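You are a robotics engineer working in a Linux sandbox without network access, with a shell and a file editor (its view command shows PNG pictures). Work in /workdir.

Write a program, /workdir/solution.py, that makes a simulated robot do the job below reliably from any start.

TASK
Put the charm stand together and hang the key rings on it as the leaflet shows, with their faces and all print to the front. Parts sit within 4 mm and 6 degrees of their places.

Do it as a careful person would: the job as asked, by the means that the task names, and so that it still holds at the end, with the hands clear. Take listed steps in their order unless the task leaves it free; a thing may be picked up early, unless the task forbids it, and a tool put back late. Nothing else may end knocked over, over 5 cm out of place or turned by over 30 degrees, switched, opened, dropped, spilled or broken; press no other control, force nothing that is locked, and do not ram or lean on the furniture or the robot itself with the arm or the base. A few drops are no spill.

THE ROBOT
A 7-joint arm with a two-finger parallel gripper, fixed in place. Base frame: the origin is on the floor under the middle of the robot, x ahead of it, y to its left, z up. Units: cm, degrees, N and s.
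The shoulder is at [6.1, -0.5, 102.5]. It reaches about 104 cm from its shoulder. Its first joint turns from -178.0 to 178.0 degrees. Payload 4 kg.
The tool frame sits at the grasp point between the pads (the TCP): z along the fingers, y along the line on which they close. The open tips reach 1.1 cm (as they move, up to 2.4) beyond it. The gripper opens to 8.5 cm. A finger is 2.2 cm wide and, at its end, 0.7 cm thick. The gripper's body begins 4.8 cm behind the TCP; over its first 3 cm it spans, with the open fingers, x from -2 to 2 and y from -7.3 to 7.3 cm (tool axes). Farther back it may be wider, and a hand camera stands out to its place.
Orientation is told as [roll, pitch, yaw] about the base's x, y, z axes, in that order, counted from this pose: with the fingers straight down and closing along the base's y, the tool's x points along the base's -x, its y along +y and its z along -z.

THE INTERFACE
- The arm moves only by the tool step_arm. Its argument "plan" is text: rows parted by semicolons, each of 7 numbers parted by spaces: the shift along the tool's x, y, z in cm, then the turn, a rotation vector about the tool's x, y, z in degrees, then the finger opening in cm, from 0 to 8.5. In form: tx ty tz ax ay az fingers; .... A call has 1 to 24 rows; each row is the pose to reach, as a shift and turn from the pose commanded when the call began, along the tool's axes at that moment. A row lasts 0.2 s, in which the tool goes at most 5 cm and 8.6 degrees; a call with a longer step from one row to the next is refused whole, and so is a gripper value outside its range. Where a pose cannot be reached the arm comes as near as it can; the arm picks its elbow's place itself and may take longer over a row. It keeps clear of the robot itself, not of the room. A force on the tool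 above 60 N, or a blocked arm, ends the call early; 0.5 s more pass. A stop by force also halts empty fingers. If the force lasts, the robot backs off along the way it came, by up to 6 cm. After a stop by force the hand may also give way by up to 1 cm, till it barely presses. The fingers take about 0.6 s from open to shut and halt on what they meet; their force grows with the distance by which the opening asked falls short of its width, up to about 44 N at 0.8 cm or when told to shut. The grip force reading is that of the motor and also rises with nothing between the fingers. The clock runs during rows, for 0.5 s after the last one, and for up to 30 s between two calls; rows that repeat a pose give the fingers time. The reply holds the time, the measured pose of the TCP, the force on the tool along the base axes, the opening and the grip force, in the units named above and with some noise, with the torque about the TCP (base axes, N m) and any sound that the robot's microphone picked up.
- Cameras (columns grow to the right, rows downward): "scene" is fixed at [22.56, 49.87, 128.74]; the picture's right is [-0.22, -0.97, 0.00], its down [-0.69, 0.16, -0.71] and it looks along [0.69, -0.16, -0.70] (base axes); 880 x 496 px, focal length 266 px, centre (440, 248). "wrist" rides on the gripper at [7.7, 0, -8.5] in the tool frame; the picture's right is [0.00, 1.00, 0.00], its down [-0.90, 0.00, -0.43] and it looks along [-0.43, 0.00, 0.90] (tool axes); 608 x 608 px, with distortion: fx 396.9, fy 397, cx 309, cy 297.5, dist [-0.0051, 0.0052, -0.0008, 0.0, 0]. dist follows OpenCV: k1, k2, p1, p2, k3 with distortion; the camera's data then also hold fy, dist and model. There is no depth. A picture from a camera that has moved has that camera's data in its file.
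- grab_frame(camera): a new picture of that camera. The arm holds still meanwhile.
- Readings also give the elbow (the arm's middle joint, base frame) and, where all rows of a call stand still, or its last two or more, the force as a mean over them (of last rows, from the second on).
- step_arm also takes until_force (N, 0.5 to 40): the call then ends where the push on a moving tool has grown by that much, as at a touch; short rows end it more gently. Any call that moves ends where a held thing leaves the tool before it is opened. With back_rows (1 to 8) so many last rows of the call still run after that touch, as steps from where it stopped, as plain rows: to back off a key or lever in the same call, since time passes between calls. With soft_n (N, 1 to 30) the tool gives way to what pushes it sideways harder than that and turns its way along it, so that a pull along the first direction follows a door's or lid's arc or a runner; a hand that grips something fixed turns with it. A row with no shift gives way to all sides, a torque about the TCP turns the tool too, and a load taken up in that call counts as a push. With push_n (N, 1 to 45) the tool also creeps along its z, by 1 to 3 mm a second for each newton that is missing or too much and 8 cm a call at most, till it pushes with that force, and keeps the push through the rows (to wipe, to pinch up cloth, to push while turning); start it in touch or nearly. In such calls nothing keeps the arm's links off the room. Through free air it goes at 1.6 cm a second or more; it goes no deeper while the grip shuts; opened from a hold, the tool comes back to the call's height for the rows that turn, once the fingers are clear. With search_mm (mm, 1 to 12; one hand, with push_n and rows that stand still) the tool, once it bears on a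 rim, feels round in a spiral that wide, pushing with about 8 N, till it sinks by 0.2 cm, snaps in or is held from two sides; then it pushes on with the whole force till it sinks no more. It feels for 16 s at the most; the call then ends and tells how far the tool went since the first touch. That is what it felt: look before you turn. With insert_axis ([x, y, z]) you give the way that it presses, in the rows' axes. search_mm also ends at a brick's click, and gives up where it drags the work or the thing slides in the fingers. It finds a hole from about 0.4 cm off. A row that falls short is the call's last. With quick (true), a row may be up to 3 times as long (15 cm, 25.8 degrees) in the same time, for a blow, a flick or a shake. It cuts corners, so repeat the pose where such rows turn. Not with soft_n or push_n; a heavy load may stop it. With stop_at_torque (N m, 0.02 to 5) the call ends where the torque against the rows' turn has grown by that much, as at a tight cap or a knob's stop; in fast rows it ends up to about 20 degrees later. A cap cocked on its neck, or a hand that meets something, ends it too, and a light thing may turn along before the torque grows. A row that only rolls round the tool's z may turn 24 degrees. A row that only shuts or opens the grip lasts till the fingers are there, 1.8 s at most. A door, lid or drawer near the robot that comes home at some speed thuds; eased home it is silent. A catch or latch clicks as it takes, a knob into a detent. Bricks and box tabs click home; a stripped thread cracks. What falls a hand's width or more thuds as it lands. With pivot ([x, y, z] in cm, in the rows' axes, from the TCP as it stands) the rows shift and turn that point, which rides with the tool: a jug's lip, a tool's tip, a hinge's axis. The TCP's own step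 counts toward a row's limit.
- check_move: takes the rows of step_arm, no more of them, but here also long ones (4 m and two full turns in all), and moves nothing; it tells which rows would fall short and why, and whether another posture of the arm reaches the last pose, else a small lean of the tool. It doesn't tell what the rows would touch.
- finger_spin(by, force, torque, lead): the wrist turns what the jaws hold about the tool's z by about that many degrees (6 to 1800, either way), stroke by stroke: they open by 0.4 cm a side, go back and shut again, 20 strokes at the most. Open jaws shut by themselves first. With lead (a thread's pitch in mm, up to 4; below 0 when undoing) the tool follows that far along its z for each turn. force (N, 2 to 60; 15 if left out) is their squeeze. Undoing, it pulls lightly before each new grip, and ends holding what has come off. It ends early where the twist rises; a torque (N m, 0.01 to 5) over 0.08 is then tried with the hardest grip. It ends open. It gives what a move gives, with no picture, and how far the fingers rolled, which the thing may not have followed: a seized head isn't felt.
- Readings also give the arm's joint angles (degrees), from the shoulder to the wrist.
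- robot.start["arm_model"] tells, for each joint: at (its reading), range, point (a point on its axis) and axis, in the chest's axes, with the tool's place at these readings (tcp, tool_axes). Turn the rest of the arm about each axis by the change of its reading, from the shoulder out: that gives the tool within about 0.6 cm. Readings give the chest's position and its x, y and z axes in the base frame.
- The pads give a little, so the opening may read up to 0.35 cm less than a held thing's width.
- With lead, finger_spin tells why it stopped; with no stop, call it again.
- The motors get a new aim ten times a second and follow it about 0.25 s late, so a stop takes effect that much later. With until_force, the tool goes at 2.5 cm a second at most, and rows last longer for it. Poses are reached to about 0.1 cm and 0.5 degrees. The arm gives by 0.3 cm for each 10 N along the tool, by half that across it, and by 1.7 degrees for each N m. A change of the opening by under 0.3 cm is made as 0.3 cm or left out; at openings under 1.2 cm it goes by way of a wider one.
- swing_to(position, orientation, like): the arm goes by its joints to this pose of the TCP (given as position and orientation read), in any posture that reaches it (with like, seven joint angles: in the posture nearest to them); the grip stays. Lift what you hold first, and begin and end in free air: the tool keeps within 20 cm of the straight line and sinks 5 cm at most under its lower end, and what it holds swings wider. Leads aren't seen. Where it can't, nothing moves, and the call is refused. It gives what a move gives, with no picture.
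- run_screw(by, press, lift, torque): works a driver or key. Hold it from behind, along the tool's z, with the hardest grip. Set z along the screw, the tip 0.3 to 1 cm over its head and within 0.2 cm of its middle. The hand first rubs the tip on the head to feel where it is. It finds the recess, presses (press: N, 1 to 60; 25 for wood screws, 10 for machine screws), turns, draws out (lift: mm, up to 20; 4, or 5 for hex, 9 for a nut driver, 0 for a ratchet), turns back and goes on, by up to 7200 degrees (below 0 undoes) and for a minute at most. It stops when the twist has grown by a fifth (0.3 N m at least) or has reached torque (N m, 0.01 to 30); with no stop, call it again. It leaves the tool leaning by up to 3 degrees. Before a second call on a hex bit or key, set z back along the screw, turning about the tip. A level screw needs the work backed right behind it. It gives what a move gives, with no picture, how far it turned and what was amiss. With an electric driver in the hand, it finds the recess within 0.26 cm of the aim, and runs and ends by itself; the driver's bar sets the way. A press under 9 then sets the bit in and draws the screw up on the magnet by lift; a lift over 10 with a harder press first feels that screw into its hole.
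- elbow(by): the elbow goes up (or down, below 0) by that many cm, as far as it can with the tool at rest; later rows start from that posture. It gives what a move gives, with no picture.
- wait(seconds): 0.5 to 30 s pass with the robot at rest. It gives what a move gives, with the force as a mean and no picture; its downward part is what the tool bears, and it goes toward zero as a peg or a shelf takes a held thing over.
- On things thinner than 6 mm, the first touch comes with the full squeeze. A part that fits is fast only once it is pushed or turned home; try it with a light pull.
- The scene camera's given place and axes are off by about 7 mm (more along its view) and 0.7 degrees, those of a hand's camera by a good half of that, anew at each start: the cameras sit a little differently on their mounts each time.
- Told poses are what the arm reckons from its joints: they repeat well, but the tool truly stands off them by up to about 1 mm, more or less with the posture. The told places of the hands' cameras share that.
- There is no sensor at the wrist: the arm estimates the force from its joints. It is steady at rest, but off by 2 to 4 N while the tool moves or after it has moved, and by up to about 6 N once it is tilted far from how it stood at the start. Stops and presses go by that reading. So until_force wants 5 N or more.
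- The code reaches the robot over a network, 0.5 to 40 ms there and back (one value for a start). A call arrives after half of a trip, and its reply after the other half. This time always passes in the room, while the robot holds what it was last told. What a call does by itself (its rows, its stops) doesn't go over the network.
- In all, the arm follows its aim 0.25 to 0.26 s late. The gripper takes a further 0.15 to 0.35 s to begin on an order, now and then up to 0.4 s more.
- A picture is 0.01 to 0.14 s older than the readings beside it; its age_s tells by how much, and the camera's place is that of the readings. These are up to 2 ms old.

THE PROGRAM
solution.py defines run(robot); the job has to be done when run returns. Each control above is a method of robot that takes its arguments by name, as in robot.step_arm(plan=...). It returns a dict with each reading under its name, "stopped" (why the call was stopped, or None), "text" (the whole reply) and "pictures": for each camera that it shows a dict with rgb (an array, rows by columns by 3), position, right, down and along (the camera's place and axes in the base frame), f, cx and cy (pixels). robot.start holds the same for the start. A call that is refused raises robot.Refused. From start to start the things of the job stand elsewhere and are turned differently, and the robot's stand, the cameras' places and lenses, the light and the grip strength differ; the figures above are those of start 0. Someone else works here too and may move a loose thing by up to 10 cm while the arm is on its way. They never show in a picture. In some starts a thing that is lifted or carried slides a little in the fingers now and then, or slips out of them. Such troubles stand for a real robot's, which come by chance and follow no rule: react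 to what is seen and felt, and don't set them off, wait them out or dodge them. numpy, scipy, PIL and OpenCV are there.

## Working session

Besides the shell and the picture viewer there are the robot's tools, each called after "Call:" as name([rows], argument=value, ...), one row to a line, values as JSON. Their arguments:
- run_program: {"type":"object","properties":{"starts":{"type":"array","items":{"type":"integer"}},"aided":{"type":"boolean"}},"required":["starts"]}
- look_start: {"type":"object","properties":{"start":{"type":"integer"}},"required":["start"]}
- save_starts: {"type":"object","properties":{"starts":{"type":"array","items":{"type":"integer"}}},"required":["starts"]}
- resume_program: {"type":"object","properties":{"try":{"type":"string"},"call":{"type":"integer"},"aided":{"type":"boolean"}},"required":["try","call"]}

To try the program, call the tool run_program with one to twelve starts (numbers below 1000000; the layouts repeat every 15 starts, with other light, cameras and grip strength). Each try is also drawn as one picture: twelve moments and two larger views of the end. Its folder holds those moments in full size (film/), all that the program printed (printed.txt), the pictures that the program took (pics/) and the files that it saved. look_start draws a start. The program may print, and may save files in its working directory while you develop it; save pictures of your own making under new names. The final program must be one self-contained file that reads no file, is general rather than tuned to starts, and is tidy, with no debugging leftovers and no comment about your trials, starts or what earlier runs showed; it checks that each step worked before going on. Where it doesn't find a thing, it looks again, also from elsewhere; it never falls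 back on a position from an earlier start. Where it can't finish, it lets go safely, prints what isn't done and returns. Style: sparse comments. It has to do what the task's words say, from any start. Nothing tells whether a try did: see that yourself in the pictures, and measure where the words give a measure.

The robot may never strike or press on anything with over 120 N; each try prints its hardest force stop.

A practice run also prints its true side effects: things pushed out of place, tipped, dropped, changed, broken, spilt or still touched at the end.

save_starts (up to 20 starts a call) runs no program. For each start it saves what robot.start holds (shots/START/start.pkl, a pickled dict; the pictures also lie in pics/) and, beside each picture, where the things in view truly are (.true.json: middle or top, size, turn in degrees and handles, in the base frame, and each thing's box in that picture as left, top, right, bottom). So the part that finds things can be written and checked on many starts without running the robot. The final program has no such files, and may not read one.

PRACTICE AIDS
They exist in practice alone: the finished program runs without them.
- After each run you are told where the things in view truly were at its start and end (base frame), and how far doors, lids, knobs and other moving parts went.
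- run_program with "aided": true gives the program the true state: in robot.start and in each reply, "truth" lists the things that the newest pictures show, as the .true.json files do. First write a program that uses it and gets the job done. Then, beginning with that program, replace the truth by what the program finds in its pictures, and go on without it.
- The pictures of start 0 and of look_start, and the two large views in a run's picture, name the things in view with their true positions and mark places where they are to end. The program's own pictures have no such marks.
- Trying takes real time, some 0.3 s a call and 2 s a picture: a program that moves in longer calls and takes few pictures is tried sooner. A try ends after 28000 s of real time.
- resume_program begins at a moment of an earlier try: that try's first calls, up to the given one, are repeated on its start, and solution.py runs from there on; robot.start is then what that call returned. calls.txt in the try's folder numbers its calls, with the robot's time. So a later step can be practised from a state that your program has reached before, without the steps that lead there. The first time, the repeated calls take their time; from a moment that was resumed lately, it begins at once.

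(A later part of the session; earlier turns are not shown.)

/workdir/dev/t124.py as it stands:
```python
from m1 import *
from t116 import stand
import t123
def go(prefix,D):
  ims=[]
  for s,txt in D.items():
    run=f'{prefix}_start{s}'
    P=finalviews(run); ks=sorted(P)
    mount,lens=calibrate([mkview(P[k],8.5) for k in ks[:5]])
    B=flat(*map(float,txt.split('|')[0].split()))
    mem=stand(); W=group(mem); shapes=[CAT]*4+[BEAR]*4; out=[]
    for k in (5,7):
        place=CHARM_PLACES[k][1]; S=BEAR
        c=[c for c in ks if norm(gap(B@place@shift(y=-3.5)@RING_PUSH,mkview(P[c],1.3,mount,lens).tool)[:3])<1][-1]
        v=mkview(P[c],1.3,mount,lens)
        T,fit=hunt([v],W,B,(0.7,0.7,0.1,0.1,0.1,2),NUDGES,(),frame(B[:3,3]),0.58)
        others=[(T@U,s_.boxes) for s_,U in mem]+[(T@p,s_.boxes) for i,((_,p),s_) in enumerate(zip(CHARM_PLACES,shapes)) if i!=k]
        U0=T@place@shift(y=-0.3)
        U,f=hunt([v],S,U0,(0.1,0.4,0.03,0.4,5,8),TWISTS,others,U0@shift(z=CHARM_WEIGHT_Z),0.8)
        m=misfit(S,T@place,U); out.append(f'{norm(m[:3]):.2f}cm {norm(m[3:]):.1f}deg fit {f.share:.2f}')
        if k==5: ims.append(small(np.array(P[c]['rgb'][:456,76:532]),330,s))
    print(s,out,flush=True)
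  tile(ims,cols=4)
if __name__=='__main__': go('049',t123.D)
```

View /workdir/pics/a.png

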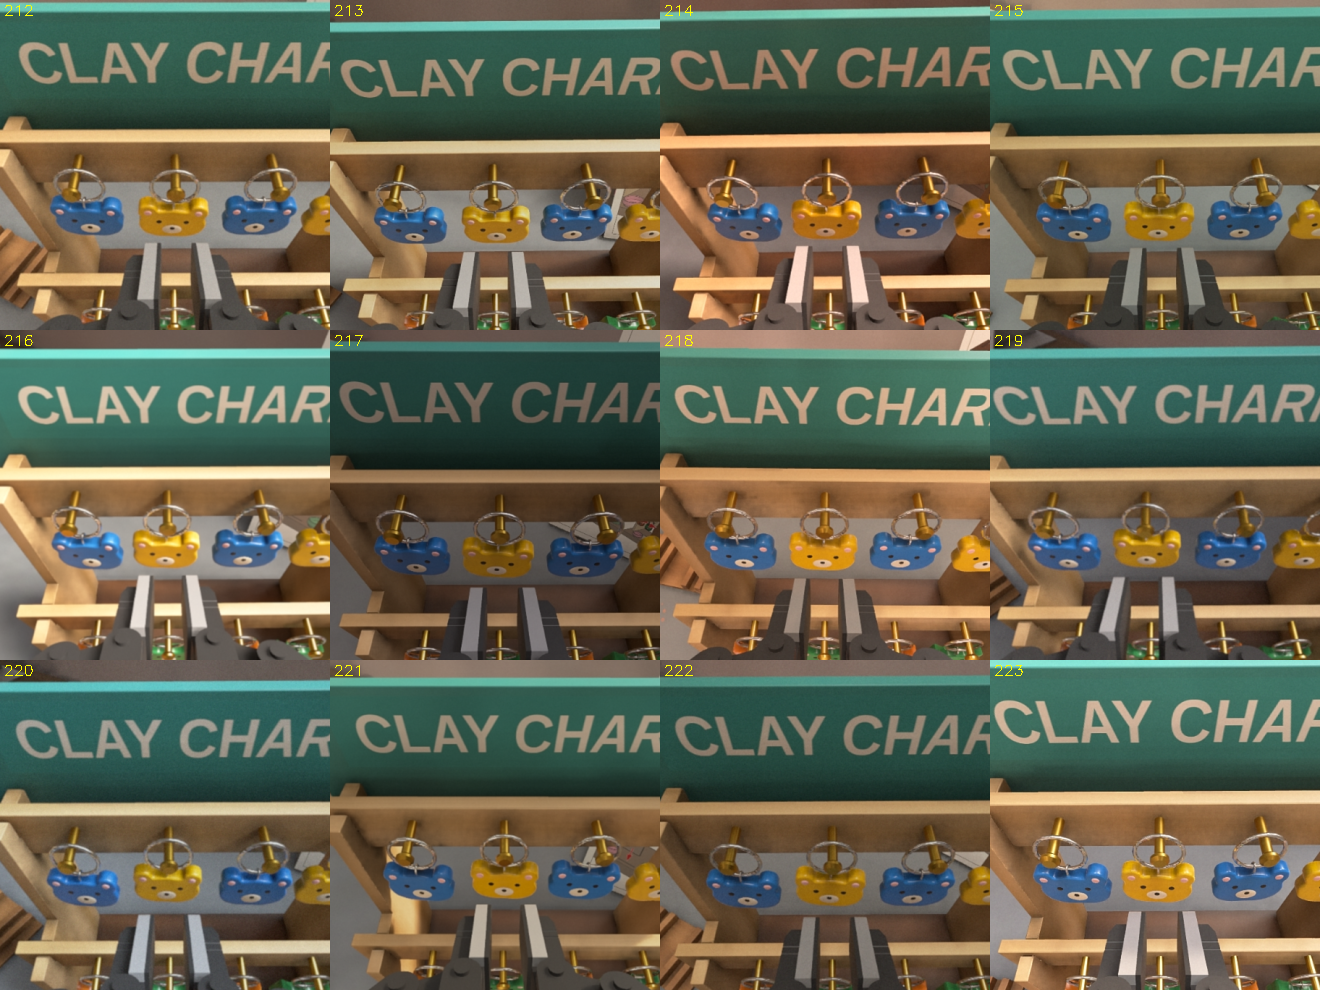

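Call:
run_program(starts=[224,225,226,227,228,229,230,231,232,233,234,235])

```text
start 224: the program ran to its end; ended at 677 s after 479 calls; force stops 0; side effects: none; picture: runs/050_start224/film.png
truly, at the start (base frame, cm): slotted stand base middle [61.3, 37.9, 75.2], turned 60.0 degrees; stepped side panel middle [76.7, 20.1, 85.4], turned -49.0 degrees; stepped side panel middle [81.7, 14.4, 85.4], turned -49.0 degrees; peg rail middle [34.8, 38.4, 76.1], turned 32.0 degrees; peg rail middle [31.6, 43.5, 76.1], turned 32.0 degrees; header sign middle [27.8, 49.8, 78.4], turned 32.0 degrees; price tag middle [65.7, 7.5, 76.5], turned -20.0 degrees; pink clay dish middle [82.1, 3.6, 75.1], turned 70.0 degrees; green clay dish middle [68.1, -8.3, 75.1], turned -157.0 degrees; orange cat key ring middle [39.8, 20.5, 77.3], turned -42.0 degrees; green cat key ring middle [53.6, 8.0, 77.3], turned -42.0 degrees; orange cat key ring middle [44.4, 16.3, 77.3], turned -42.0 degrees; green cat key ring middle [49.0, 12.2, 77.3], turned -42.0 degrees; blue bear key ring middle [48.4, 20.8, 77.3], turned -42.0 degrees; yellow bear key ring middle [53.0, 16.6, 77.3], turned -42.0 degrees; blue bear key ring middle [57.6, 12.4, 77.3], turned -42.0 degrees
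truly, at the end (base frame, cm): slotted stand base middle [62.5, 38.4, 75.2], turned -13.0 degrees; stepped side panel middle [74.1, 38.9, 85.4], turned -13.0 degrees; stepped side panel middle [52.3, 43.8, 85.4], turned -13.0 degrees; peg rail middle [63.1, 41.0, 95.1], turned -13.0 degrees; peg rail middle [62.2, 37.1, 86.3], turned -13.0 degrees; header sign middle [64.0, 44.8, 97.5], turned -13.0 degrees; price tag middle [61.1, 31.9, 77.5], turned -12.0 degrees; pink clay dish middle [55.2, 34.5, 77.0], turned 116.0 degrees; green clay dish middle [67.5, 31.7, 77.0], turned -104.0 degrees; orange cat key ring middle [54.7, 38.4, 84.4], turned -14.0 degrees; green cat key ring middle [59.7, 37.1, 84.4], turned -14.0 degrees; orange cat key ring middle [64.6, 36.2, 84.4], turned -12.0 degrees; green cat key ring middle [69.5, 35.0, 84.4], turned -12.0 degrees; blue bear key ring middle [65.4, 40.1, 93.2], turned -14.0 degrees; yellow bear key ring middle [60.5, 41.2, 93.2], turned -13.0 degrees; blue bear key ring middle [55.6, 42.3, 93.2], turned -15.0 degrees
The stand is built and the key rings are hung.

start 225: the program ran to its end; ended at 686 s after 489 calls; force stops 0; side effects: none; picture: runs/050_start225/film.png
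truly, at the start (base frame, cm): slotted stand base middle [64.3, 31.9, 75.2], turned -32.0 degrees; stepped side panel middle [84.2, 20.0, 85.4], turned -74.0 degrees; stepped side panel middle [86.2, 12.7, 85.4], turned -74.0 degrees; peg rail middle [43.1, 41.3, 76.1], turned 41.0 degrees; peg rail middle [39.1, 45.9, 76.1], turned 41.0 degrees; header sign middle [34.3, 51.4, 78.4], turned 41.0 degrees; price tag middle [69.1, 5.0, 76.5], turned -45.0 degrees; pink clay dish middle [73.6, -7.9, 75.1], turned -110.0 degrees; green clay dish middle [67.1, -2.8, 75.1], turned 66.0 degrees; orange cat key ring middle [44.4, 19.3, 77.3], turned -44.0 degrees; green cat key ring middle [57.7, 6.3, 77.3], turned -44.0 degrees; orange cat key ring middle [48.9, 14.9, 77.3], turned -44.0 degrees; green cat key ring middle [53.3, 10.6, 77.3], turned -44.0 degrees; blue bear key ring middle [53.1, 19.2, 77.3], turned -44.0 degrees; yellow bear key ring middle [57.5, 14.9, 77.3], turned -44.0 degrees; blue bear key ring middle [61.9, 10.5, 77.3], turned -44.0 degrees
truly, at the end (base frame, cm): slotted stand base middle [64.3, 31.9, 75.2], turned -32.0 degrees; stepped side panel middle [75.4, 28.5, 85.4], turned -32.0 degrees; stepped side panel middle [56.4, 40.4, 85.4], turned -32.0 degrees; peg rail middle [65.8, 34.2, 95.1], turned -32.0 degrees; peg rail middle [63.6, 30.8, 86.3], turned -32.0 degrees; header sign middle [67.8, 37.5, 97.5], turned -32.0 degrees; price tag middle [60.8, 26.3, 77.5], turned -32.0 degrees; pink clay dish middle [56.1, 30.6, 77.0], turned -83.0 degrees; green clay dish middle [66.7, 24.0, 77.0], turned 93.0 degrees; orange cat key ring middle [65.6, 29.0, 84.4], turned -33.0 degrees; green cat key ring middle [69.6, 26.3, 84.4], turned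 -31.0 degrees; orange cat key ring middle [57.1, 34.4, 84.4], turned -31.0 degrees; green cat key ring middle [61.3, 31.8, 84.4], turned -33.0 degrees; blue bear key ring middle [59.1, 37.9, 93.2], turned -33.0 degrees; yellow bear key ring middle [63.5, 35.2, 93.2], turned -32.0 degrees; blue bear key ring middle [67.7, 32.5, 93.2], turned -31.0 degrees
The stand is built and the key rings are hung.

start 226: the program ran to its end; ended at 674 s after 460 calls; force stops 0; side effects: none; picture: runs/050_start226/film.png
truly, at the start (base frame, cm): slotted stand base middle [62.4, 38.4, 75.2], turned 62.0 degrees; stepped side panel middle [73.6, 18.0, 85.4], turned -39.0 degrees; stepped side panel middle [79.6, 13.3, 85.4], turned -39.0 degrees; peg rail middle [32.8, 38.3, 76.1], turned 50.0 degrees; peg rail middle [28.2, 42.1, 76.1], turned 50.0 degrees; header sign middle [22.6, 46.8, 78.4], turned 50.0 degrees; price tag middle [57.2, 9.4, 76.5], turned -31.0 degrees; pink clay dish middle [73.6, 0.7, 75.1], turned -130.0 degrees; green clay dish middle [51.5, -0.5, 75.1], turned 35.0 degrees; orange cat key ring middle [32.0, 21.8, 77.3], turned -27.0 degrees; green cat key ring middle [48.5, 13.3, 77.3], turned -27.0 degrees; orange cat key ring middle [37.5, 19.0, 77.3], turned -27.0 degrees; green cat key ring middle [43.0, 16.1, 77.3], turned -27.0 degrees; blue bear key ring middle [40.3, 24.3, 77.3], turned -27.0 degrees; yellow bear key ring middle [45.8, 21.4, 77.3], turned -27.0 degrees; blue bear key ring middle [51.3, 18.6, 77.3], turned -27.0 degrees
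truly, at the end (base frame, cm): slotted stand base middle [61.5, 39.7, 75.2], turned -12.0 degrees; stepped side panel middle [73.1, 40.3, 85.4], turned -12.0 degrees; stepped side panel middle [51.2, 45.0, 85.4], turned -12.0 degrees; peg rail middle [62.0, 42.4, 95.1], turned -12.0 degrees; peg rail middle [61.2, 38.4, 86.3], turned -12.0 degrees; header sign middle [62.8, 46.2, 97.5], turned -12.0 degrees; price tag middle [60.1, 33.3, 77.5], turned -12.0 degrees; pink clay dish middle [54.2, 35.7, 77.0], turned -85.0 degrees; green clay dish middle [66.5, 33.0, 77.0], turned 76.0 degrees; orange cat key ring middle [63.5, 37.5, 84.4], turned -12.0 degrees; green cat key ring middle [58.6, 38.5, 84.4], turned -13.0 degrees; orange cat key ring middle [53.7, 39.6, 84.4], turned -12.0 degrees; green cat key ring middle [68.3, 36.3, 84.4], turned -13.0 degrees; blue bear key ring middle [64.3, 41.4, 93.2], turned -12.0 degrees; yellow bear key ring middle [59.4, 42.3, 93.2], turned -14.0 degrees; blue bear key ring middle [54.5, 43.4, 93.2], turned -13.0 degrees
The stand is built and the key rings are hung.

start 227: the program ran to its end; ended at 705 s after 481 calls; force stops 0; side effects: none; picture: runs/050_start227/film.png
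truly, at the start (base frame, cm): slotted stand base middle [66.0, 36.2, 75.2], turned -162.0 degrees; stepped side panel middle [73.7, 17.1, 85.4], turned -44.0 degrees; stepped side panel middle [79.1, 11.8, 85.4], turned -44.0 degrees; peg rail middle [45.9, 48.0, 76.1], turned 42.0 degrees; peg rail middle [41.9, 52.5, 76.1], turned 42.0 degrees; header sign middle [37.0, 58.0, 78.4], turned 42.0 degrees; price tag middle [60.1, 1.7, 76.5], turned -59.0 degrees; pink clay dish middle [92.6, 8.0, 75.1], turned 76.0 degrees; green clay dish middle [81.3, -1.3, 75.1], turned -35.0 degrees; orange cat key ring middle [37.6, 19.2, 77.3], turned -30.0 degrees; green cat key ring middle [53.8, 10.1, 77.3], turned -30.0 degrees; orange cat key ring middle [43.0, 16.2, 77.3], turned -30.0 degrees; green cat key ring middle [48.4, 13.1, 77.3], turned -30.0 degrees; blue bear key ring middle [46.0, 21.4, 77.3], turned -30.0 degrees; yellow bear key ring middle [51.4, 18.3, 77.3], turned -30.0 degrees; blue bear key ring middle [56.8, 15.3, 77.3], turned -30.0 degrees
truly, at the end (base frame, cm): slotted stand base middle [61.1, 34.5, 75.2], turned -23.0 degrees; stepped side panel middle [72.6, 33.0, 85.4], turned -23.0 degrees; stepped side panel middle [52.0, 41.7, 85.4], turned -23.0 degrees; peg rail middle [62.2, 37.0, 95.1], turned -23.0 degrees; peg rail middle [60.6, 33.3, 86.3], turned -23.0 degrees; header sign middle [63.7, 40.6, 97.5], turned -23.0 degrees; price tag middle [58.6, 28.5, 77.5], turned -23.0 degrees; pink clay dish middle [53.4, 31.9, 77.0], turned 113.0 degrees; green clay dish middle [64.8, 27.1, 77.0], turned 2.0 degrees; orange cat key ring middle [62.8, 32.0, 84.4], turned -23.0 degrees; green cat key ring middle [67.4, 30.2, 84.4], turned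 -23.0 degrees; orange cat key ring middle [53.6, 35.8, 84.4], turned -22.0 degrees; green cat key ring middle [58.1, 34.0, 84.4], turned -23.0 degrees; blue bear key ring middle [55.1, 39.7, 93.2], turned -23.0 degrees; yellow bear key ring middle [59.7, 37.7, 93.2], turned -24.0 degrees; blue bear key ring middle [64.3, 35.7, 93.2], turned -24.0 degrees
The stand is built and the key rings are hung.

start 228: the program ran to its end; ended at 2597 s after 1381 calls; force stops 0; side effects: none; picture: runs/050_start228/film.png
truly, at the start (base frame, cm): slotted stand base middle [56.7, 32.2, 75.2], turned 162.0 degrees; stepped side panel middle [76.2, 17.2, 85.4], turned -43.0 degrees; stepped side panel middle [81.7, 12.0, 85.4], turned -43.0 degrees; peg rail middle [35.5, 42.3, 76.1], turned 41.0 degrees; peg rail middle [31.5, 46.8, 76.1], turned 41.0 degrees; header sign middle [26.7, 52.3, 78.4], turned 41.0 degrees; price tag middle [68.2, 2.9, 76.5], turned -17.0 degrees; pink clay dish middle [58.6, -5.3, 75.1], turned 91.0 degrees; green clay dish middle [76.1, -4.5, 75.1], turned 163.0 degrees; orange cat key ring middle [37.2, 18.7, 77.3], turned -55.0 degrees; green cat key ring middle [47.8, 3.4, 77.3], turned -55.0 degrees; orange cat key ring middle [40.7, 13.6, 77.3], turned -55.0 degrees; green cat key ring middle [44.2, 8.5, 77.3], turned -55.0 degrees; blue bear key ring middle [45.7, 17.0, 77.3], turned -55.0 degrees; yellow bear key ring middle [49.2, 11.9, 77.3], turned -55.0 degrees; blue bear key ring middle [52.7, 6.8, 77.3], turned -55.0 degrees
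truly, at the end (base frame, cm): slotted stand base middle [54.8, 33.6, 75.2], turned -17.0 degrees; stepped side panel middle [66.7, 33.2, 85.5], turned -17.0 degrees; stepped side panel middle [44.7, 39.8, 85.5], turned -17.0 degrees; peg rail middle [56.2, 36.0, 95.9], turned -17.0 degrees; peg rail middle [54.1, 32.4, 87.0], turned -17.0 degrees; header sign middle [57.5, 39.7, 98.2], turned -17.0 degrees; price tag middle [53.0, 27.3, 77.5], turned -17.0 degrees; pink clay dish middle [47.2, 30.1, 77.0], turned 145.0 degrees; green clay dish middle [59.2, 26.6, 77.0], turned -166.0 degrees; orange cat key ring middle [46.8, 34.0, 84.6], turned -17.0 degrees; green cat key ring middle [62.6, 33.1, 76.8], turned -17.0 degrees; orange cat key ring middle [56.3, 31.1, 85.3], turned -16.0 degrees; green cat key ring middle [51.6, 32.6, 85.0], turned -16.0 degrees; blue bear key ring middle [54.5, 34.2, 79.3], turned -8.0 degrees; yellow bear key ring middle [61.2, 36.1, 78.4], turned -51.0 degrees; blue bear key ring middle [48.9, 41.1, 76.8], turned -16.0 degrees
Trouble: the rail is not quite in its place.
Trouble: the header is not quite in its place.
Trouble: the green key ring does not go in.
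Trouble: the green key ring does not go in.
Trouble: the orange key ring does not go in.
Trouble: the orange key ring does not go in.
Trouble: the orange key ring does not go in.
Trouble: the base is not where it was.
Trouble: the green key ring is not in its place.
Trouble: the green key ring is not found.
Trouble: there is no green key ring for it.
Trouble: there is no green key ring for it.
Trouble: there is no green key ring for it.
Trouble: there is no green key ring for it.
Trouble: the blue key ring is not in its place.
Trouble: the blue key ring is not found.
Trouble: the blue key ring is not in its place.
Trouble: the blue key ring is not found.
Trouble: there is no blue key ring for it.
Trouble: there is no blue key ring for it.
Trouble: there is no blue key ring for it.
Trouble: the yellow key ring is not in its place.
Trouble: the yellow key ring is not in its place.
Trouble: the yellow key ring is not in its place.
Trouble: the yellow key ring is not found.
Trouble: the yellow key ring is where the hand cannot take it.
Trouble: the yellow key ring is where the hand cannot take it.
Trouble: the yellow key ring is not found.
Trouble: there is no blue key ring for it.
Trouble: there is no blue key ring for it.
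Trouble: there is no blue key ring for it.
Trouble: there is no blue key ring for it.
Trouble: there is no blue key ring for it.
Trouble: there is no blue key ring for it.
Trouble: there is no blue key ring for it.
Trouble: there is no yellow key ring for it.
Trouble: there is no yellow key ring for it.
Trouble: there is no yellow key ring for it.
Trouble: there is no yellow key ring for it.
Trouble: there is no yellow key ring for it.
Trouble: there is no yellow key ring for it.
Trouble: there is no yellow key ring for it.
Trouble: the base is not where it was.
Not in place: header, green key ring, yellow key ring, blue key ring, yellow key ring, blue key ring

start 229: the program ran to its end; ended at 726 s after 517 calls; force stops 0; side effects: none; picture: runs/050_start229/film.png
truly, at the start (base frame, cm): slotted stand base middle [66.1, 30.3, 75.2], turned 40.0 degrees; stepped side panel middle [81.0, 14.9, 85.4], turned -17.0 degrees; stepped side panel middle [88.2, 12.7, 85.4], turned -17.0 degrees; peg rail middle [42.5, 33.9, 76.1], turned 48.0 degrees; peg rail middle [38.0, 37.9, 76.1], turned 48.0 degrees; header sign middle [32.5, 42.8, 78.4], turned 48.0 degrees; price tag middle [75.6, -2.4, 76.5], turned -77.0 degrees; pink clay dish middle [67.7, 6.2, 75.1], turned -79.0 degrees; green clay dish middle [79.6, -16.0, 75.1], turned 131.0 degrees; orange cat key ring middle [42.6, 11.9, 77.3], turned -47.0 degrees; green cat key ring middle [55.4, -1.6, 77.3], turned -47.0 degrees; orange cat key ring middle [46.9, 7.4, 77.3], turned -47.0 degrees; green cat key ring middle [51.1, 2.9, 77.3], turned -47.0 degrees; blue bear key ring middle [51.2, 11.5, 77.3], turned -47.0 degrees; yellow bear key ring middle [55.5, 7.0, 77.3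], turned -47.0 degrees; blue bear key ring middle [59.7, 2.5, 77.3], turned -47.0 degrees
truly, at the end (base frame, cm): slotted stand base middle [66.4, 32.5, 75.2], turned -19.0 degrees; stepped side panel middle [78.0, 31.6, 85.4], turned -19.0 degrees; stepped side panel middle [56.9, 39.1, 85.4], turned -19.0 degrees; peg rail middle [67.3, 35.1, 95.1], turned -20.0 degrees; peg rail middle [66.0, 31.3, 86.3], turned -20.0 degrees; header sign middle [68.6, 38.8, 97.5], turned -19.0 degrees; price tag middle [64.3, 26.3, 77.5], turned -19.0 degrees; pink clay dish middle [58.7, 29.6, 77.0], turned -72.0 degrees; green clay dish middle [70.5, 25.3, 77.0], turned 176.0 degrees; orange cat key ring middle [68.2, 30.1, 84.4], turned -19.0 degrees; green cat key ring middle [72.9, 28.3, 84.4], turned -18.0 degrees; orange cat key ring middle [58.9, 33.4, 84.4], turned -20.0 degrees; green cat key ring middle [63.5, 31.8, 84.4], turned -19.0 degrees; blue bear key ring middle [60.1, 37.1, 93.2], turned -19.0 degrees; yellow bear key ring middle [64.8, 35.6, 93.2], turned -20.0 degrees; blue bear key ring middle [69.6, 33.9, 93.2], turned -19.0 degrees
The stand is built and the key rings are hung.

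start 230: the program ran to its end; ended at 3466 s after 1673 calls; force stops 0; side effects: none; picture: runs/050_start230/film.png
truly, at the start (base frame, cm): slotted stand base middle [63.7, 38.6, 75.2], turned -28.0 degrees; stepped side panel middle [82.3, 22.7, 85.4], turned -20.0 degrees; stepped side panel middle [89.4, 20.2, 85.4], turned -20.0 degrees; peg rail middle [40.5, 43.8, 76.1], turned 49.0 degrees; peg rail middle [36.0, 47.8, 76.1], turned 49.0 degrees; header sign middle [30.5, 52.6, 78.4], turned 49.0 degrees; price tag middle [70.6, 15.5, 76.5], turned -58.0 degrees; pink clay dish middle [63.3, 11.8, 75.1], turned -65.0 degrees; green clay dish middle [74.7, -6.3, 75.1], turned 152.0 degrees; orange cat key ring middle [38.2, 30.1, 77.3], turned -49.0 degrees; green cat key ring middle [50.4, 16.1, 77.3], turned -49.0 degrees; orange cat key ring middle [42.2, 25.4, 77.3], turned -49.0 degrees; green cat key ring middle [46.3, 20.7, 77.3], turned -49.0 degrees; blue bear key ring middle [46.8, 29.4, 77.3], turned -49.0 degrees; yellow bear key ring middle [50.8, 24.7, 77.3], turned -49.0 degrees; blue bear key ring middle [54.9, 20.0, 77.3], turned -49.0 degrees
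truly, at the end (base frame, cm): slotted stand base middle [63.7, 38.6, 75.2], turned -15.0 degrees; stepped side panel middle [75.6, 38.7, 85.5], turned -15.0 degrees; stepped side panel middle [53.3, 44.4, 85.5], turned -15.0 degrees; peg rail middle [65.0, 41.1, 95.9], turned -14.0 degrees; peg rail middle [63.7, 37.3, 87.1], turned -14.0 degrees; header sign middle [66.2, 44.9, 98.2], turned -14.0 degrees; price tag middle [62.0, 32.1, 77.5], turned -15.0 degrees; pink clay dish middle [56.1, 34.7, 77.0], turned -4.0 degrees; green clay dish middle [68.4, 31.7, 77.0], turned -155.0 degrees; orange cat key ring middle [55.1, 38.5, 77.7], turned -3.0 degrees; orange cat key ring middle [59.9, 38.2, 76.8], turned 14.0 degrees; green cat key ring middle [61.6, 35.1, 77.7], turned 20.0 degrees; blue bear key ring middle [56.3, 42.5, 79.3], turned -13.0 degrees; yellow bear key ring middle [69.6, 40.8, 78.4], turned -6.0 degrees; yellow bear key ring middle [66.9, 43.6, 76.8], turned -96.0 degrees; rail holder middle [35.0, 48.6, 74.8], turned -41.0 degrees
 ring is where the hand cannot take it.
Trouble: there is no orange key ring for it.
Trouble: there is no orange key ring for it.
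Trouble: there is no orange key ring for it.
Trouble: there is no orange key ring for it.
Trouble: there is no orange key ring for it.
Trouble: there is no orange key ring for it.
Trouble: there is no orange key ring for it.
Trouble: the green key ring is where the hand cannot take it.
Trouble: the green key ring is where the hand cannot take it.
Trouble: the green key ring is where the hand cannot take it.
Trouble: the green key ring is where the hand cannot take it.
Trouble: the green key ring is where the hand cannot take it.
Trouble: the green key ring is where the hand cannot take it.
Trouble: the green key ring is not found.
Trouble: the blue key ring is not in its place.
Trouble: the blue key ring is not found.
Trouble: the blue key ring is not in its place.
Trouble: the blue key ring is where the hand cannot take it.
Trouble: the blue key ring is where the hand cannot take it.
Trouble: the blue key ring is where the hand cannot take it.
Trouble: the blue key ring is where the hand cannot take it.
Trouble: the yellow key ring is not in its place.
Trouble: the yellow key ring is not in its place.
Trouble: the yellow key ring is where the hand cannot take it.
Trouble: the yellow key ring is where the hand cannot take it.
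Trouble: the yellow key ring is where the hand cannot take it.
Trouble: the yellow key ring is where the hand cannot take it.
Trouble: the yellow key ring is where the hand cannot take it.
Trouble: the blue key ring is where the hand cannot take it.
Trouble: the blue key ring is where the hand cannot take it.
Trouble: the blue key ring is where the hand cannot take it.
Trouble: the blue key ring is where the hand cannot take it.
Trouble: the blue key ring is where the hand cannot take it.
Trouble: the blue key ring is where the hand cannot take it.
Trouble: the blue key ring is where the hand cannot take it.
Trouble: the yellow key ring is where the hand cannot take it.
Trouble: the yellow key ring is where the hand cannot take it.
Trouble: the yellow key ring is not found.
Trouble: the yellow key ring is where the hand cannot take it.
Trouble: the yellow key ring is not found.
Trouble: there is no yellow key ring for it.
Trouble: there is no yellow key ring for it.
Not in place: orange key ring, orange key ring, green key ring, green key ring, yellow key ring, blue key ring, yellow key ring, blue key ring

start 231: the program ran to its end; ended at 476 s after 310 calls; force stops 0; side effects: none; picture: runs/050_start231/film.png
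truly, at the start (base frame, cm): slotted stand base middle [70.3, 33.5, 75.2], turned 53.0 degrees; stepped side panel middle [83.2, 15.2, 85.4], turned -57.0 degrees; stepped side panel middle [87.4, 8.8, 85.4], turned -57.0 degrees; peg rail middle [41.4, 36.5, 76.1], turned 31.0 degrees; peg rail middle [38.3, 41.7, 76.1], turned 31.0 degrees; header sign middle [34.6, 48.0, 78.4], turned 31.0 degrees; price tag middle [72.2, 9.2, 76.5], turned -22.0 degrees; pink clay dish middle [78.0, -12.5, 75.1], turned -81.0 degrees; green clay dish middle [69.6, -4.1, 75.1], turned 40.0 degrees; orange cat key ring middle [44.2, 25.3, 77.3], turned -61.0 degrees; green cat key ring middle [53.2, 9.0, 77.3], turned -61.0 degrees; orange cat key ring middle [47.2, 19.8, 77.3], turned -61.0 degrees; green cat key ring middle [50.2, 14.4, 77.3], turned -61.0 degrees; blue bear key ring middle [52.4, 22.7, 77.3], turned -61.0 degrees; yellow bear key ring middle [55.4, 17.3, 77.3], turned -61.0 degrees; blue bear key ring middle [58.4, 11.9, 77.3], turned -61.0 degrees
truly, at the end (base frame, cm): slotted stand base middle [69.9, 32.2, 75.2], turned -16.0 degrees; stepped side panel middle [88.3, 25.1, 76.2], turned 26.0 degrees; stepped side panel middle [81.5, 31.9, 85.4], turned -16.0 degrees; peg rail middle [41.4, 36.5, 76.1], turned 31.0 degrees; peg rail middle [38.3, 41.7, 76.1], turned 31.0 degrees; header sign middle [34.6, 48.0, 78.4], turned 31.0 degrees; price tag middle [72.2, 9.2, 76.5], turned -22.0 degrees; pink clay dish middle [78.0, -12.5, 75.1], turned -81.0 degrees; green clay dish middle [69.6, -4.1, 75.1], turned 40.0 degrees; orange cat key ring middle [44.2, 25.3, 77.3], turned -61.0 degrees; green cat key ring middle [53.2, 9.0, 77.3], turned -61.0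 degrees; orange cat key ring middle [47.2, 19.8, 77.3], turned -61.0 degrees; green cat key ring middle [50.2, 14.4, 77.3], turned -61.0 degrees; blue bear key ring middle [52.4, 22.7, 77.3], turned -61.0 degrees; yellow bear key ring middle [55.4, 17.3, 77.3], turned -61.0 degrees; blue bear key ring middle [58.4, 11.9, 77.3], turned -61.0 degrees
Trouble: the base is not where it was.
Trouble: the base is not where it was.
Trouble: the base is not where it was.
Trouble: the base is not where it was.
Trouble: the base is not where it was.
Trouble: the side panel is where the hand cannot take it.
Trouble: the side panel is where the hand cannot take it.
Trouble: the side panel is where the hand cannot take it.
Trouble: the side panel is where the hand cannot take it.
Trouble: the side panel is where the hand cannot take it.
Trouble: the side panel is where the hand cannot take it.
Trouble: the side panel is where the hand cannot take it.
Not in place: side panel, rail, rail, header, pink dish, green dish, price tag, orange key ring, orange key ring, green key ring, green key ring, yellow key ring, blue key ring, yellow key ring, blue key ring

start 232: the program ran to its end; ended at 690 s after 487 calls; force stops 0; side effects: none; picture: runs/050_start232/film.png
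truly, at the start (base frame, cm): slotted stand base middle [68.8, 32.1, 75.2], turned -49.0 degrees; stepped side panel middle [82.6, 15.4, 85.4], turned -41.0 degrees; stepped side panel middle [88.3, 10.4, 85.4], turned -41.0 degrees; peg rail middle [40.6, 40.1, 76.1], turned 46.0 degrees; peg rail middle [36.3, 44.3, 76.1], turned 46.0 degrees; header sign middle [31.1, 49.4, 78.4], turned 46.0 degrees; price tag middle [75.0, 3.8, 76.5], turned -37.0 degrees; pink clay dish middle [83.5, -1.2, 75.1], turned 68.0 degrees; green clay dish middle [63.6, -0.9, 75.1], turned -90.0 degrees; orange cat key ring middle [43.6, 25.4, 77.3], turned -55.0 degrees; green cat key ring middle [54.2, 10.1, 77.3], turned -55.0 degrees; orange cat key ring middle [47.1, 20.3, 77.3], turned -55.0 degrees; green cat key ring middle [50.6, 15.2, 77.3], turned -55.0 degrees; blue bear key ring middle [52.0, 23.7, 77.3], turned -55.0 degrees; yellow bear key ring middle [55.6, 18.6, 77.3], turned -55.0 degrees; blue bear key ring middle [59.1, 13.5, 77.3], turned -55.0 degrees
truly, at the end (base frame, cm): slotted stand base middle [66.8, 36.1, 75.2], turned -15.0 degrees; stepped side panel middle [78.4, 36.1, 85.4], turned -15.0 degrees; stepped side panel middle [56.8, 41.9, 85.4], turned -15.0 degrees; peg rail middle [67.5, 38.7, 95.1], turned -15.0 degrees; peg rail middle [66.5, 34.9, 86.3], turned -15.0 degrees; header sign middle [68.5, 42.5, 97.5], turned -15.0 degrees; price tag middle [65.1, 29.8, 77.5], turned -15.0 degrees; pink clay dish middle [59.3, 32.5, 77.0], turned 126.0 degrees; green clay dish middle [71.5, 29.3, 77.0], turned -43.0 degrees; orange cat key ring middle [59.1, 36.4, 84.4], turned -17.0 degrees; green cat key ring middle [63.9, 35.1, 84.4],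 turned -15.0 degrees; orange cat key ring middle [68.8, 33.7, 84.4], turned -13.0 degrees; green cat key ring middle [73.6, 32.4, 84.4], turned -14.0 degrees; blue bear key ring middle [69.7, 37.7, 93.2], turned -16.0 degrees; yellow bear key ring middle [64.9, 39.1, 93.2], turned -16.0 degrees; blue bear key ring middle [60.1, 40.2, 93.2], turned -16.0 degrees
The stand is built and the key rings are hung.

start 233: the program ran to its end; ended at 891 s after 561 calls; force stops 0; side effects: none; picture: runs/050_start233/film.png
truly, at the start (base frame, cm): slotted stand base middle [65.7, 33.1, 75.2], turned -44.0 degrees; stepped side panel middle [76.6, 17.6, 85.4], turned -39.0 degrees; stepped side panel middle [82.4, 12.8, 85.4], turned -39.0 degrees; peg rail middle [52.6, 49.9, 76.1], turned 47.0 degrees; peg rail middle [48.2, 53.9, 76.1], turned 47.0 degrees; header sign middle [42.8, 58.9, 78.4], turned 47.0 degrees; price tag middle [72.3, 6.3, 76.5], turned -12.0 degrees; pink clay dish middle [67.7, -5.0, 75.1], turned 126.0 degrees; green clay dish middle [101.3, 13.1, 75.1], turned -131.0 degrees; orange cat key ring middle [43.4, 20.7, 77.3], turned -35.0 degrees; green cat key ring middle [58.5, 9.9, 77.3], turned -35.0 degrees; orange cat key ring middle [48.4, 17.1, 77.3], turned -35.0 degrees; green cat key ring middle [53.5, 13.5, 77.3], turned -35.0 degrees; blue bear key ring middle [51.9, 22.0, 77.3], turned -35.0 degrees; yellow bear key ring middle [56.9, 18.4, 77.3], turned -35.0 degrees; blue bear key ring middle [62.0, 14.8, 77.3], turned -35.0 degrees
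truly, at the end (base frame, cm): slotted stand base middle [62.8, 32.1, 75.2], turned -30.0 degrees; stepped side panel middle [74.0, 29.1, 85.4], turned -30.0 degrees; stepped side panel middle [54.6, 40.2, 85.4], turned -30.0 degrees; peg rail middle [64.1, 34.4, 95.1], turned -30.0 degrees; peg rail middle [62.2, 30.9, 86.3], turned -30.0 degrees; header sign middle [66.1, 37.8, 97.5], turned -30.0 degrees; price tag middle [59.6, 26.3, 77.5], turned -30.0 degrees; pink clay dish middle [54.8, 30.3, 77.0], turned 156.0 degrees; green clay dish middle [65.6, 24.3, 77.0], turned -56.0 degrees; orange cat key ring middle [64.1, 29.4, 84.4], turned -29.0 degrees; green cat key ring middle [68.5, 27.0, 84.4], turned -29.0 degrees; orange cat key ring middle [55.4, 34.3, 84.4], turned -30.0 degrees; green cat key ring middle [59.7, 31.8, 84.4], turned -31.0 degrees; blue bear key ring middle [57.3, 37.8, 93.2], turned -32.0 degrees; yellow bear key ring middle [61.8, 35.2, 93.2], turned -32.0 degrees; blue bear key ring middle [66.0, 32.8, 93.2], turned -30.0 degrees
Trouble: the load slipped out of the fingers.
The stand is built and the key rings are hung.

start 234: the program ran to its end; ended at 703 s after 480 calls; force stops 0; side effects: none; picture: runs/050_start234/film.png
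truly, at the start (base frame, cm): slotted stand base middle [56.2, 38.9, 75.2], turned -3.0 degrees; stepped side panel middle [75.0, 25.1, 85.4], turned -48.0 degrees; stepped side panel middle [80.1, 19.4, 85.4], turned -48.0 degrees; peg rail middle [33.8, 46.8, 76.1], turned 44.0 degrees; peg rail middle [29.6, 51.2, 76.1], turned 44.0 degrees; header sign middle [24.6, 56.5, 78.4], turned 44.0 degrees; price tag middle [61.6, 8.7, 76.5], turned -23.0 degrees; pink clay dish middle [70.5, -6.5, 75.1], turned 152.0 degrees; green clay dish middle [82.9, 8.2, 75.1], turned -160.0 degrees; orange cat key ring middle [26.8, 26.3, 77.3], turned -48.0 degrees; green cat key ring middle [39.2, 12.5, 77.3], turned -48.0 degrees; orange cat key ring middle [30.9, 21.7, 77.3], turned -48.0 degrees; green cat key ring middle [35.1, 17.1, 77.3], turned -48.0 degrees; blue bear key ring middle [35.4, 25.7, 77.3], turned -48.0 degrees; yellow bear key ring middle [39.5, 21.1, 77.3], turned -48.0 degrees; blue bear key ring middle [43.7, 16.5, 77.3], turned -48.0 degrees
truly, at the end (base frame, cm): slotted stand base middle [56.2, 39.0, 75.2], turned -3.0 degrees; stepped side panel middle [67.6, 41.4, 85.4], turned -3.0 degrees; stepped side panel middle [45.2, 42.6, 85.4], turned -3.0 degrees; peg rail middle [56.4, 41.7, 95.1], turned -3.0 degrees; peg rail middle [56.2, 37.7, 86.3], turned -3.0 degrees; header sign middle [56.6, 45.6, 97.5], turned -3.0 degrees; price tag middle [55.9, 32.4, 77.5], turned -3.0 degrees; pink clay dish middle [49.8, 33.8, 77.0], turned -150.0 degrees; green clay dish middle [62.1, 33.2, 77.0], turned -104.0 degrees; orange cat key ring middle [48.7, 37.8, 84.4], turned -3.0 degrees; green cat key ring middle [53.7, 37.4, 84.4], turned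 -5.0 degrees; orange cat key ring middle [58.7, 37.2, 84.4], turned -3.0 degrees; green cat key ring middle [63.7, 37.0, 84.4], turned -3.0 degrees; blue bear key ring middle [58.9, 41.1, 93.2], turned -5.0 degrees; yellow bear key ring middle [63.8, 40.8, 93.2], turned 0.0 degrees; blue bear key ring middle [48.8, 41.7, 93.2], turned -5.0 degrees
The stand is built and the key rings are hung.

start 235: the program ran to its end; ended at 742 s after 511 calls; force stops 0; side effects: none; picture: runs/050_start235/film.png
truly, at the start (base frame, cm): slotted stand base middle [66.3, 41.8, 75.2], turned 166.0 degrees; stepped side panel middle [82.4, 21.9, 85.4], turned -77.0 degrees; stepped side panel middle [84.1, 14.5, 85.4], turned -77.0 degrees; peg rail middle [44.3, 49.8, 76.1], turned 43.0 degrees; peg rail middle [40.3, 54.2, 76.1], turned 43.0 degrees; header sign middle [35.3, 59.5, 78.4], turned 43.0 degrees; price tag middle [73.0, 7.7, 76.5], turned -62.0 degrees; pink clay dish middle [67.0, 0.7, 75.1], turned -153.0 degrees; green clay dish middle [76.8, -6.2, 75.1], turned 99.0 degrees; orange cat key ring middle [44.2, 24.4, 77.3], turned -47.0 degrees; green cat key ring middle [56.9, 10.8, 77.3], turned -47.0 degrees; orange cat key ring middle [48.4, 19.9, 77.3], turned -47.0 degrees; green cat key ring middle [52.7, 15.3, 77.3], turned -47.0 degrees; blue bear key ring middle [52.8, 24.0, 77.3], turned -47.0 degrees; yellow bear key ring middle [57.0, 19.4, 77.3], turned -47.0 degrees; blue bear key ring middle [61.3, 14.9, 77.3], turned -47.0 degrees
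truly, at the end (base frame, cm): slotted stand base middle [61.4, 40.4, 75.2], turned -12.0 degrees; stepped side panel middle [73.0, 41.0, 85.4], turned -12.0 degrees; stepped side panel middle [51.1, 45.6, 85.4], turned -12.0 degrees; peg rail middle [62.0, 43.0, 95.1], turned -12.0 degrees; peg rail middle [61.2, 39.1, 86.3], turned -12.0 degrees; header sign middle [62.8, 46.8, 97.5], turned -12.0 degrees; price tag middle [60.1, 33.9, 77.5], turned -12.0 degrees; pink clay dish middle [54.2, 36.3, 77.0], turned -106.0 degrees; green clay dish middle [66.4, 33.8, 77.0], turned 146.0 degrees; orange cat key ring middle [63.6, 38.1, 84.4], turned -12.0 degrees; green cat key ring middle [68.4, 37.1, 84.4], turned -12.0 degrees; orange cat key ring middle [53.7, 40.3, 84.4], turned -14.0 degrees; green cat key ring middle [58.6, 39.2, 84.4], turned -13.0 degrees; blue bear key ring middle [54.6, 44.0, 93.2], turned -15.0 degrees; yellow bear key ring middle [59.4, 43.2, 93.2], turned -12.0 degrees; blue bear key ring middle [64.4, 42.1, 93.2], turned -12.0 degrees
The stand is built and the key rings are hung.
```

```bash
cd /workdir && cmp solution.py dev/final049.py && grep -n "#" solution.py | grep -v "# ----" | cut -c1-140; grep -n -i "start\b\|trial\|runs/\|tried\|pickle\|import os\|sleep" solution.py | cut -c1-150; grep -c '"""' solution.py; grep -n "print(" solution.py | cut -c1-140
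```

```text
197:# Each part has x to the right, y to the back and z up from its foot.
328:# Where the leaflet puts the parts, in the base's frame.
530:    # Parallel edges of the shape that nearly coincide in the picture can't be told apart.
562:        # The share of the visible edges that were found in place; a long edge counts little more than a short one.
571:        # The same share for the direction in which the edges hold the shape worst.
1522:# One finger goes into a slot, the other outside the base's end.
546:    def __init__(self, scene, spread, reaches=(6, 4, 2.5, 2), start=None):
548:        self.x = np.zeros(len(spread)) if start is None else np.array(start, float)
738:    start = np.r_[lens_shift(views, pads, lens), np.zeros(10)]
740:        v.remount(nudge(start))
742:    fits = [Fit(lambda x: scene(T, x), spread, (10, 8, 6, 4, 2.5, 2), start)
866:        """Likely frames of the part; attitudes in which it lies low are tried the most."""
1005:    def __init__(self, start):
1006:        model = start['arm_model']
1007:        chest = frame(start['chest position'], np.array(start['chest axes']).T)
1047:        self.robot, self.chain = robot, Chain(robot.start)
1050:        self.note(robot.start)
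1273:def route(solids, balls, start, goal, margin=2.5):
1274:    """Waypoints from start to goal that keep clear and within reach."""
1277:        first, last = start @ shift(z=-out), goal @ shift(z=-back)
1283:    ends = 0.8 * clearance(solids, balls, [start, goal]) - 0.05
1284:    reach = min(0, reach_margin(start), reach_margin(goal)) - 0.3
1286:    for waypoints in sorted(options, key=lambda option: span([start, *option])[-1]):
1287:        if min(map(reach_margin, path_poses([start, *waypoints], 6))) < reach:
1289:        poses = path_poses([start, *waypoints], 2)
1338:    def taking(self, start):
1339:        standoff, take = start @ self.standoff, start @ self.take
1346:    def room_to_take(self, shape, start, solids):
1348:        taking = self.taking(start)
1541:        self.start = (0, len(span) // 2, len(span) // 2)
1542:        self.least = min(0.7, self.room[self.start] - 0.05)
1555:        cost, self.before, _ = dijkstra(graph, False, node[(slice(None), *self.start)], True, min_only=True)
1936:    def route(self, start, goal, load=None, grasp=None):
1937:        return route(self.world.solids([load]), self.bulk(load, grasp), start, goal)
127
2281:                print('Trouble: %s.' % trouble)
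2304:        print('Not in place: ' + ', '.join(undone) if undone else 'The stand is built and the key rings are hung.')
2313:            print('Stopped: %s.' % trouble)
```

```bash
cd /workdir
for s in 228 230 231; do echo $s; awk '$2<330' runs/050_start$s/calls.txt | grep -v check_move | sed 's/ s step_arm/s/; s/ s grab_frame/P/; s/ s swing_to/W/' | tr '\n' ';' | cut -c1-2300; echo; done; head -8 runs/050_start230/printed.txt
```

```text
228
1 1.8s;2 9.6W;4 12.7s;5 12.8P;7 15.4s;8 15.4P;10 18.4s;11 18.4P;13 21.2s;14 21.2P;16 23.9s;17 23.9P;18 39.3P;21 61.8s;22 61.9P;23 63.6s;24 63.6P;25 64.8s;26 66.7s;27 68.5s;28 68.5P;29 73.4s;30 76.7s;31 78.1s;32 80.0s;33 80.0P;40 101.8s;41 104.0W;44 108.6s;45 109.9s;46 109.9P;47 111.7s;48 111.7P;49 112.9s;50 114.8s;51 116.3s;52 116.3P;53 121.3s;54 124.0s;55 125.3s;56 127.3s;57 127.3P;60 150.7s;61 150.8P;62 154.6s;63 156.3s;64 158.8s;65 158.8P;67 161.8s;68 161.9P;69 164.5s;70 164.6P;71 166.7s;72 168.4s;73 169.9s;74 171.8s;75 173.9s;76 174.0P;77 175.9s;78 178.3s;79 178.3P;82 181.9s;83 181.9P;84 185.7s;85 187.4s;86 189.8s;87 189.9P;88 192.4s;89 192.4P;91 197.8s;92 197.8P;93 200.7s;94 200.8P;95 203.2s;96 204.9s;97 206.4s;98 208.5s;99 210.3s;100 211.7s;101 214.0s;102 214.0P;105 223.3s;106 226.1s;107 226.1P;108 230.0s;109 231.5s;110 234.0s;111 234.0P;113 243.6s;114 243.6P;115 245.8s;116 245.8P;117 247.3s;118 249.7s;119 254.8s;120 256.1s;121 257.7s;122 260.0s;123 260.0P;126 266.3s;127 267.6s;128 267.7P;129 271.6s;130 273.1s;131 275.6s;132 275.6P;134 281.6s;135 281.7P;136 283.9s;137 283.9P;138 285.8s;139 288.3s;140 293.4s;141 294.8s;142 296.3s;143 298.6s;144 298.6P;146 304.5s;147 304.5P;149 314.0s;150 314.0P;151 318.0s;152 319.6s;153 320.9s;154 326.0s;155 327.4s;156 328.9s;

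230
1 1.8s;2 8.9W;4 11.0s;5 11.0P;7 13.6s;8 13.6P;10 16.6s;11 16.6P;13 19.4s;14 19.4P;16 21.9s;17 21.9P;18 38.1P;21 61.6s;22 61.6P;23 63.3s;24 63.3P;25 64.5s;26 66.4s;27 67.9s;28 67.9P;29 70.2s;30 71.7s;31 73.6s;32 73.6P;35 94.9s;36 94.9P;37 98.8s;38 100.3s;39 102.8s;40 102.8P;42 106.0s;43 106.0P;44 108.9s;45 108.9P;46 110.9s;47 112.6s;48 114.1s;49 116.0s;50 118.1s;51 118.1P;52 119.9s;53 122.2s;54 122.2P;61 127.1s;62 128.0W;65 131.7s;66 131.7P;67 135.6s;68 137.6s;69 140.1s;70 140.1P;72 147.7s;73 147.7P;74 151.7s;75 151.7P;76 155.2s;77 156.9s;78 158.4s;79 160.5s;80 162.7s;81 164.2s;82 167.0s;83 167.0P;86 173.6s;87 173.6P;88 177.5s;89 179.0s;90 181.4s;91 181.4P;93 185.5s;94 190.4s;96 194.2s;97 194.2P;99 197.7s;100 197.7P;102 199.7s;103 199.7P;106 233.9s;107 233.9P;108 237.7s;109 239.2s;110 241.7s;111 241.7P;113 247.6s;114 247.6P;115 250.1s;116 252.0s;117 253.5s;118 255.8s;120 258.9s;121 258.9P;123 261.5s;124 261.5P;126 264.6s;127 264.6P;129 284.8W;132 287.5s;133 287.5P;134 291.2s;135 292.8s;136 295.2s;137 295.2P;139 300.3s;140 302.6s;141 302.6P;142 305.2s;143 307.1s;144 308.6s;145 310.9s;147 317.1s;148 318.4s;149 318.4P;151 329.4W;

231
1 1.7s;2 8.2W;4 10.6s;5 10.6P;7 13.2s;8 13.3P;10 16.3s;11 16.3P;13 19.1s;14 19.1P;16 21.7s;17 21.7P;18 38.0P;21 58.6s;22 59.9s;23 60.0P;28 65.7s;29 68.4W;31 71.4s;32 71.4P;34 74.0s;35 74.1P;37 77.1s;38 77.1P;40 79.9s;41 79.9P;43 82.5s;44 82.6P;47 102.9s;48 104.2s;49 104.2P;50 106.0s;51 106.0P;52 107.2s;53 109.1s;54 110.6s;55 110.6P;56 115.6s;57 118.1s;58 120.2s;59 122.2s;60 122.2P;63 141.6s;64 141.6P;65 145.4s;66 147.1s;67 149.6s;68 149.6P;69 153.2s;70 153.2P;72 157.7s;73 157.7P;74 161.4s;75 161.4P;81 165.7s;82 167.4W;84 170.5s;85 170.6P;87 173.2s;88 173.2P;90 176.2s;91 176.2P;93 179.2s;94 179.2P;96 181.8s;97 181.8P;104 184.9s;105 190.7W;107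 194.6s;108 194.6P;109 198.2s;110 198.3P;116 202.5s;117 205.4W;119 208.6s;120 208.6P;122 211.2s;123 211.2P;125 214.2s;126 214.2P;128 217.2s;129 217.2P;131 219.8s;132 219.8P;139 223.2s;140 229.9W;142 233.8s;143 233.8P;144 237.4s;145 237.4P;151 241.7s;152 244.6W;154 247.7s;155 247.7P;157 250.3s;158 250.3P;160 253.3s;161 253.3P;163 256.3s;164 256.4P;166 258.9s;167 259.0P;174 262.3s;175 265.9W;176 268.2W;177 275.9W;179 279.8s;180 279.9P;181 283.8s;182 283.8P;184 287.2s;185 290.1s;186 291.5s;187 293.8s;193 297.4s;194 298.9W;196 302.5s;197 302.5P;199 305.1s;200 305.2P;202 308.2s;203 308.2P;205 311.0s;206 311.0P;208 313.7s;209 313.7P;211 317.8s;212 317.8P;214 320.7s;215 320.7P;217 323.6s;218 323.6P;

Trouble: the load slipped out of the fingers.
Trouble: the rail is not quite in its place.
Trouble: the orange key ring is not in its place.
Trouble: the orange key ring is not in its place.
Trouble: the orange key ring is not in its place.
Trouble: the orange key ring is not in its place.
Trouble: the orange key ring is not found.
Trouble: the orange key ring is where the hand cannot take it.
```

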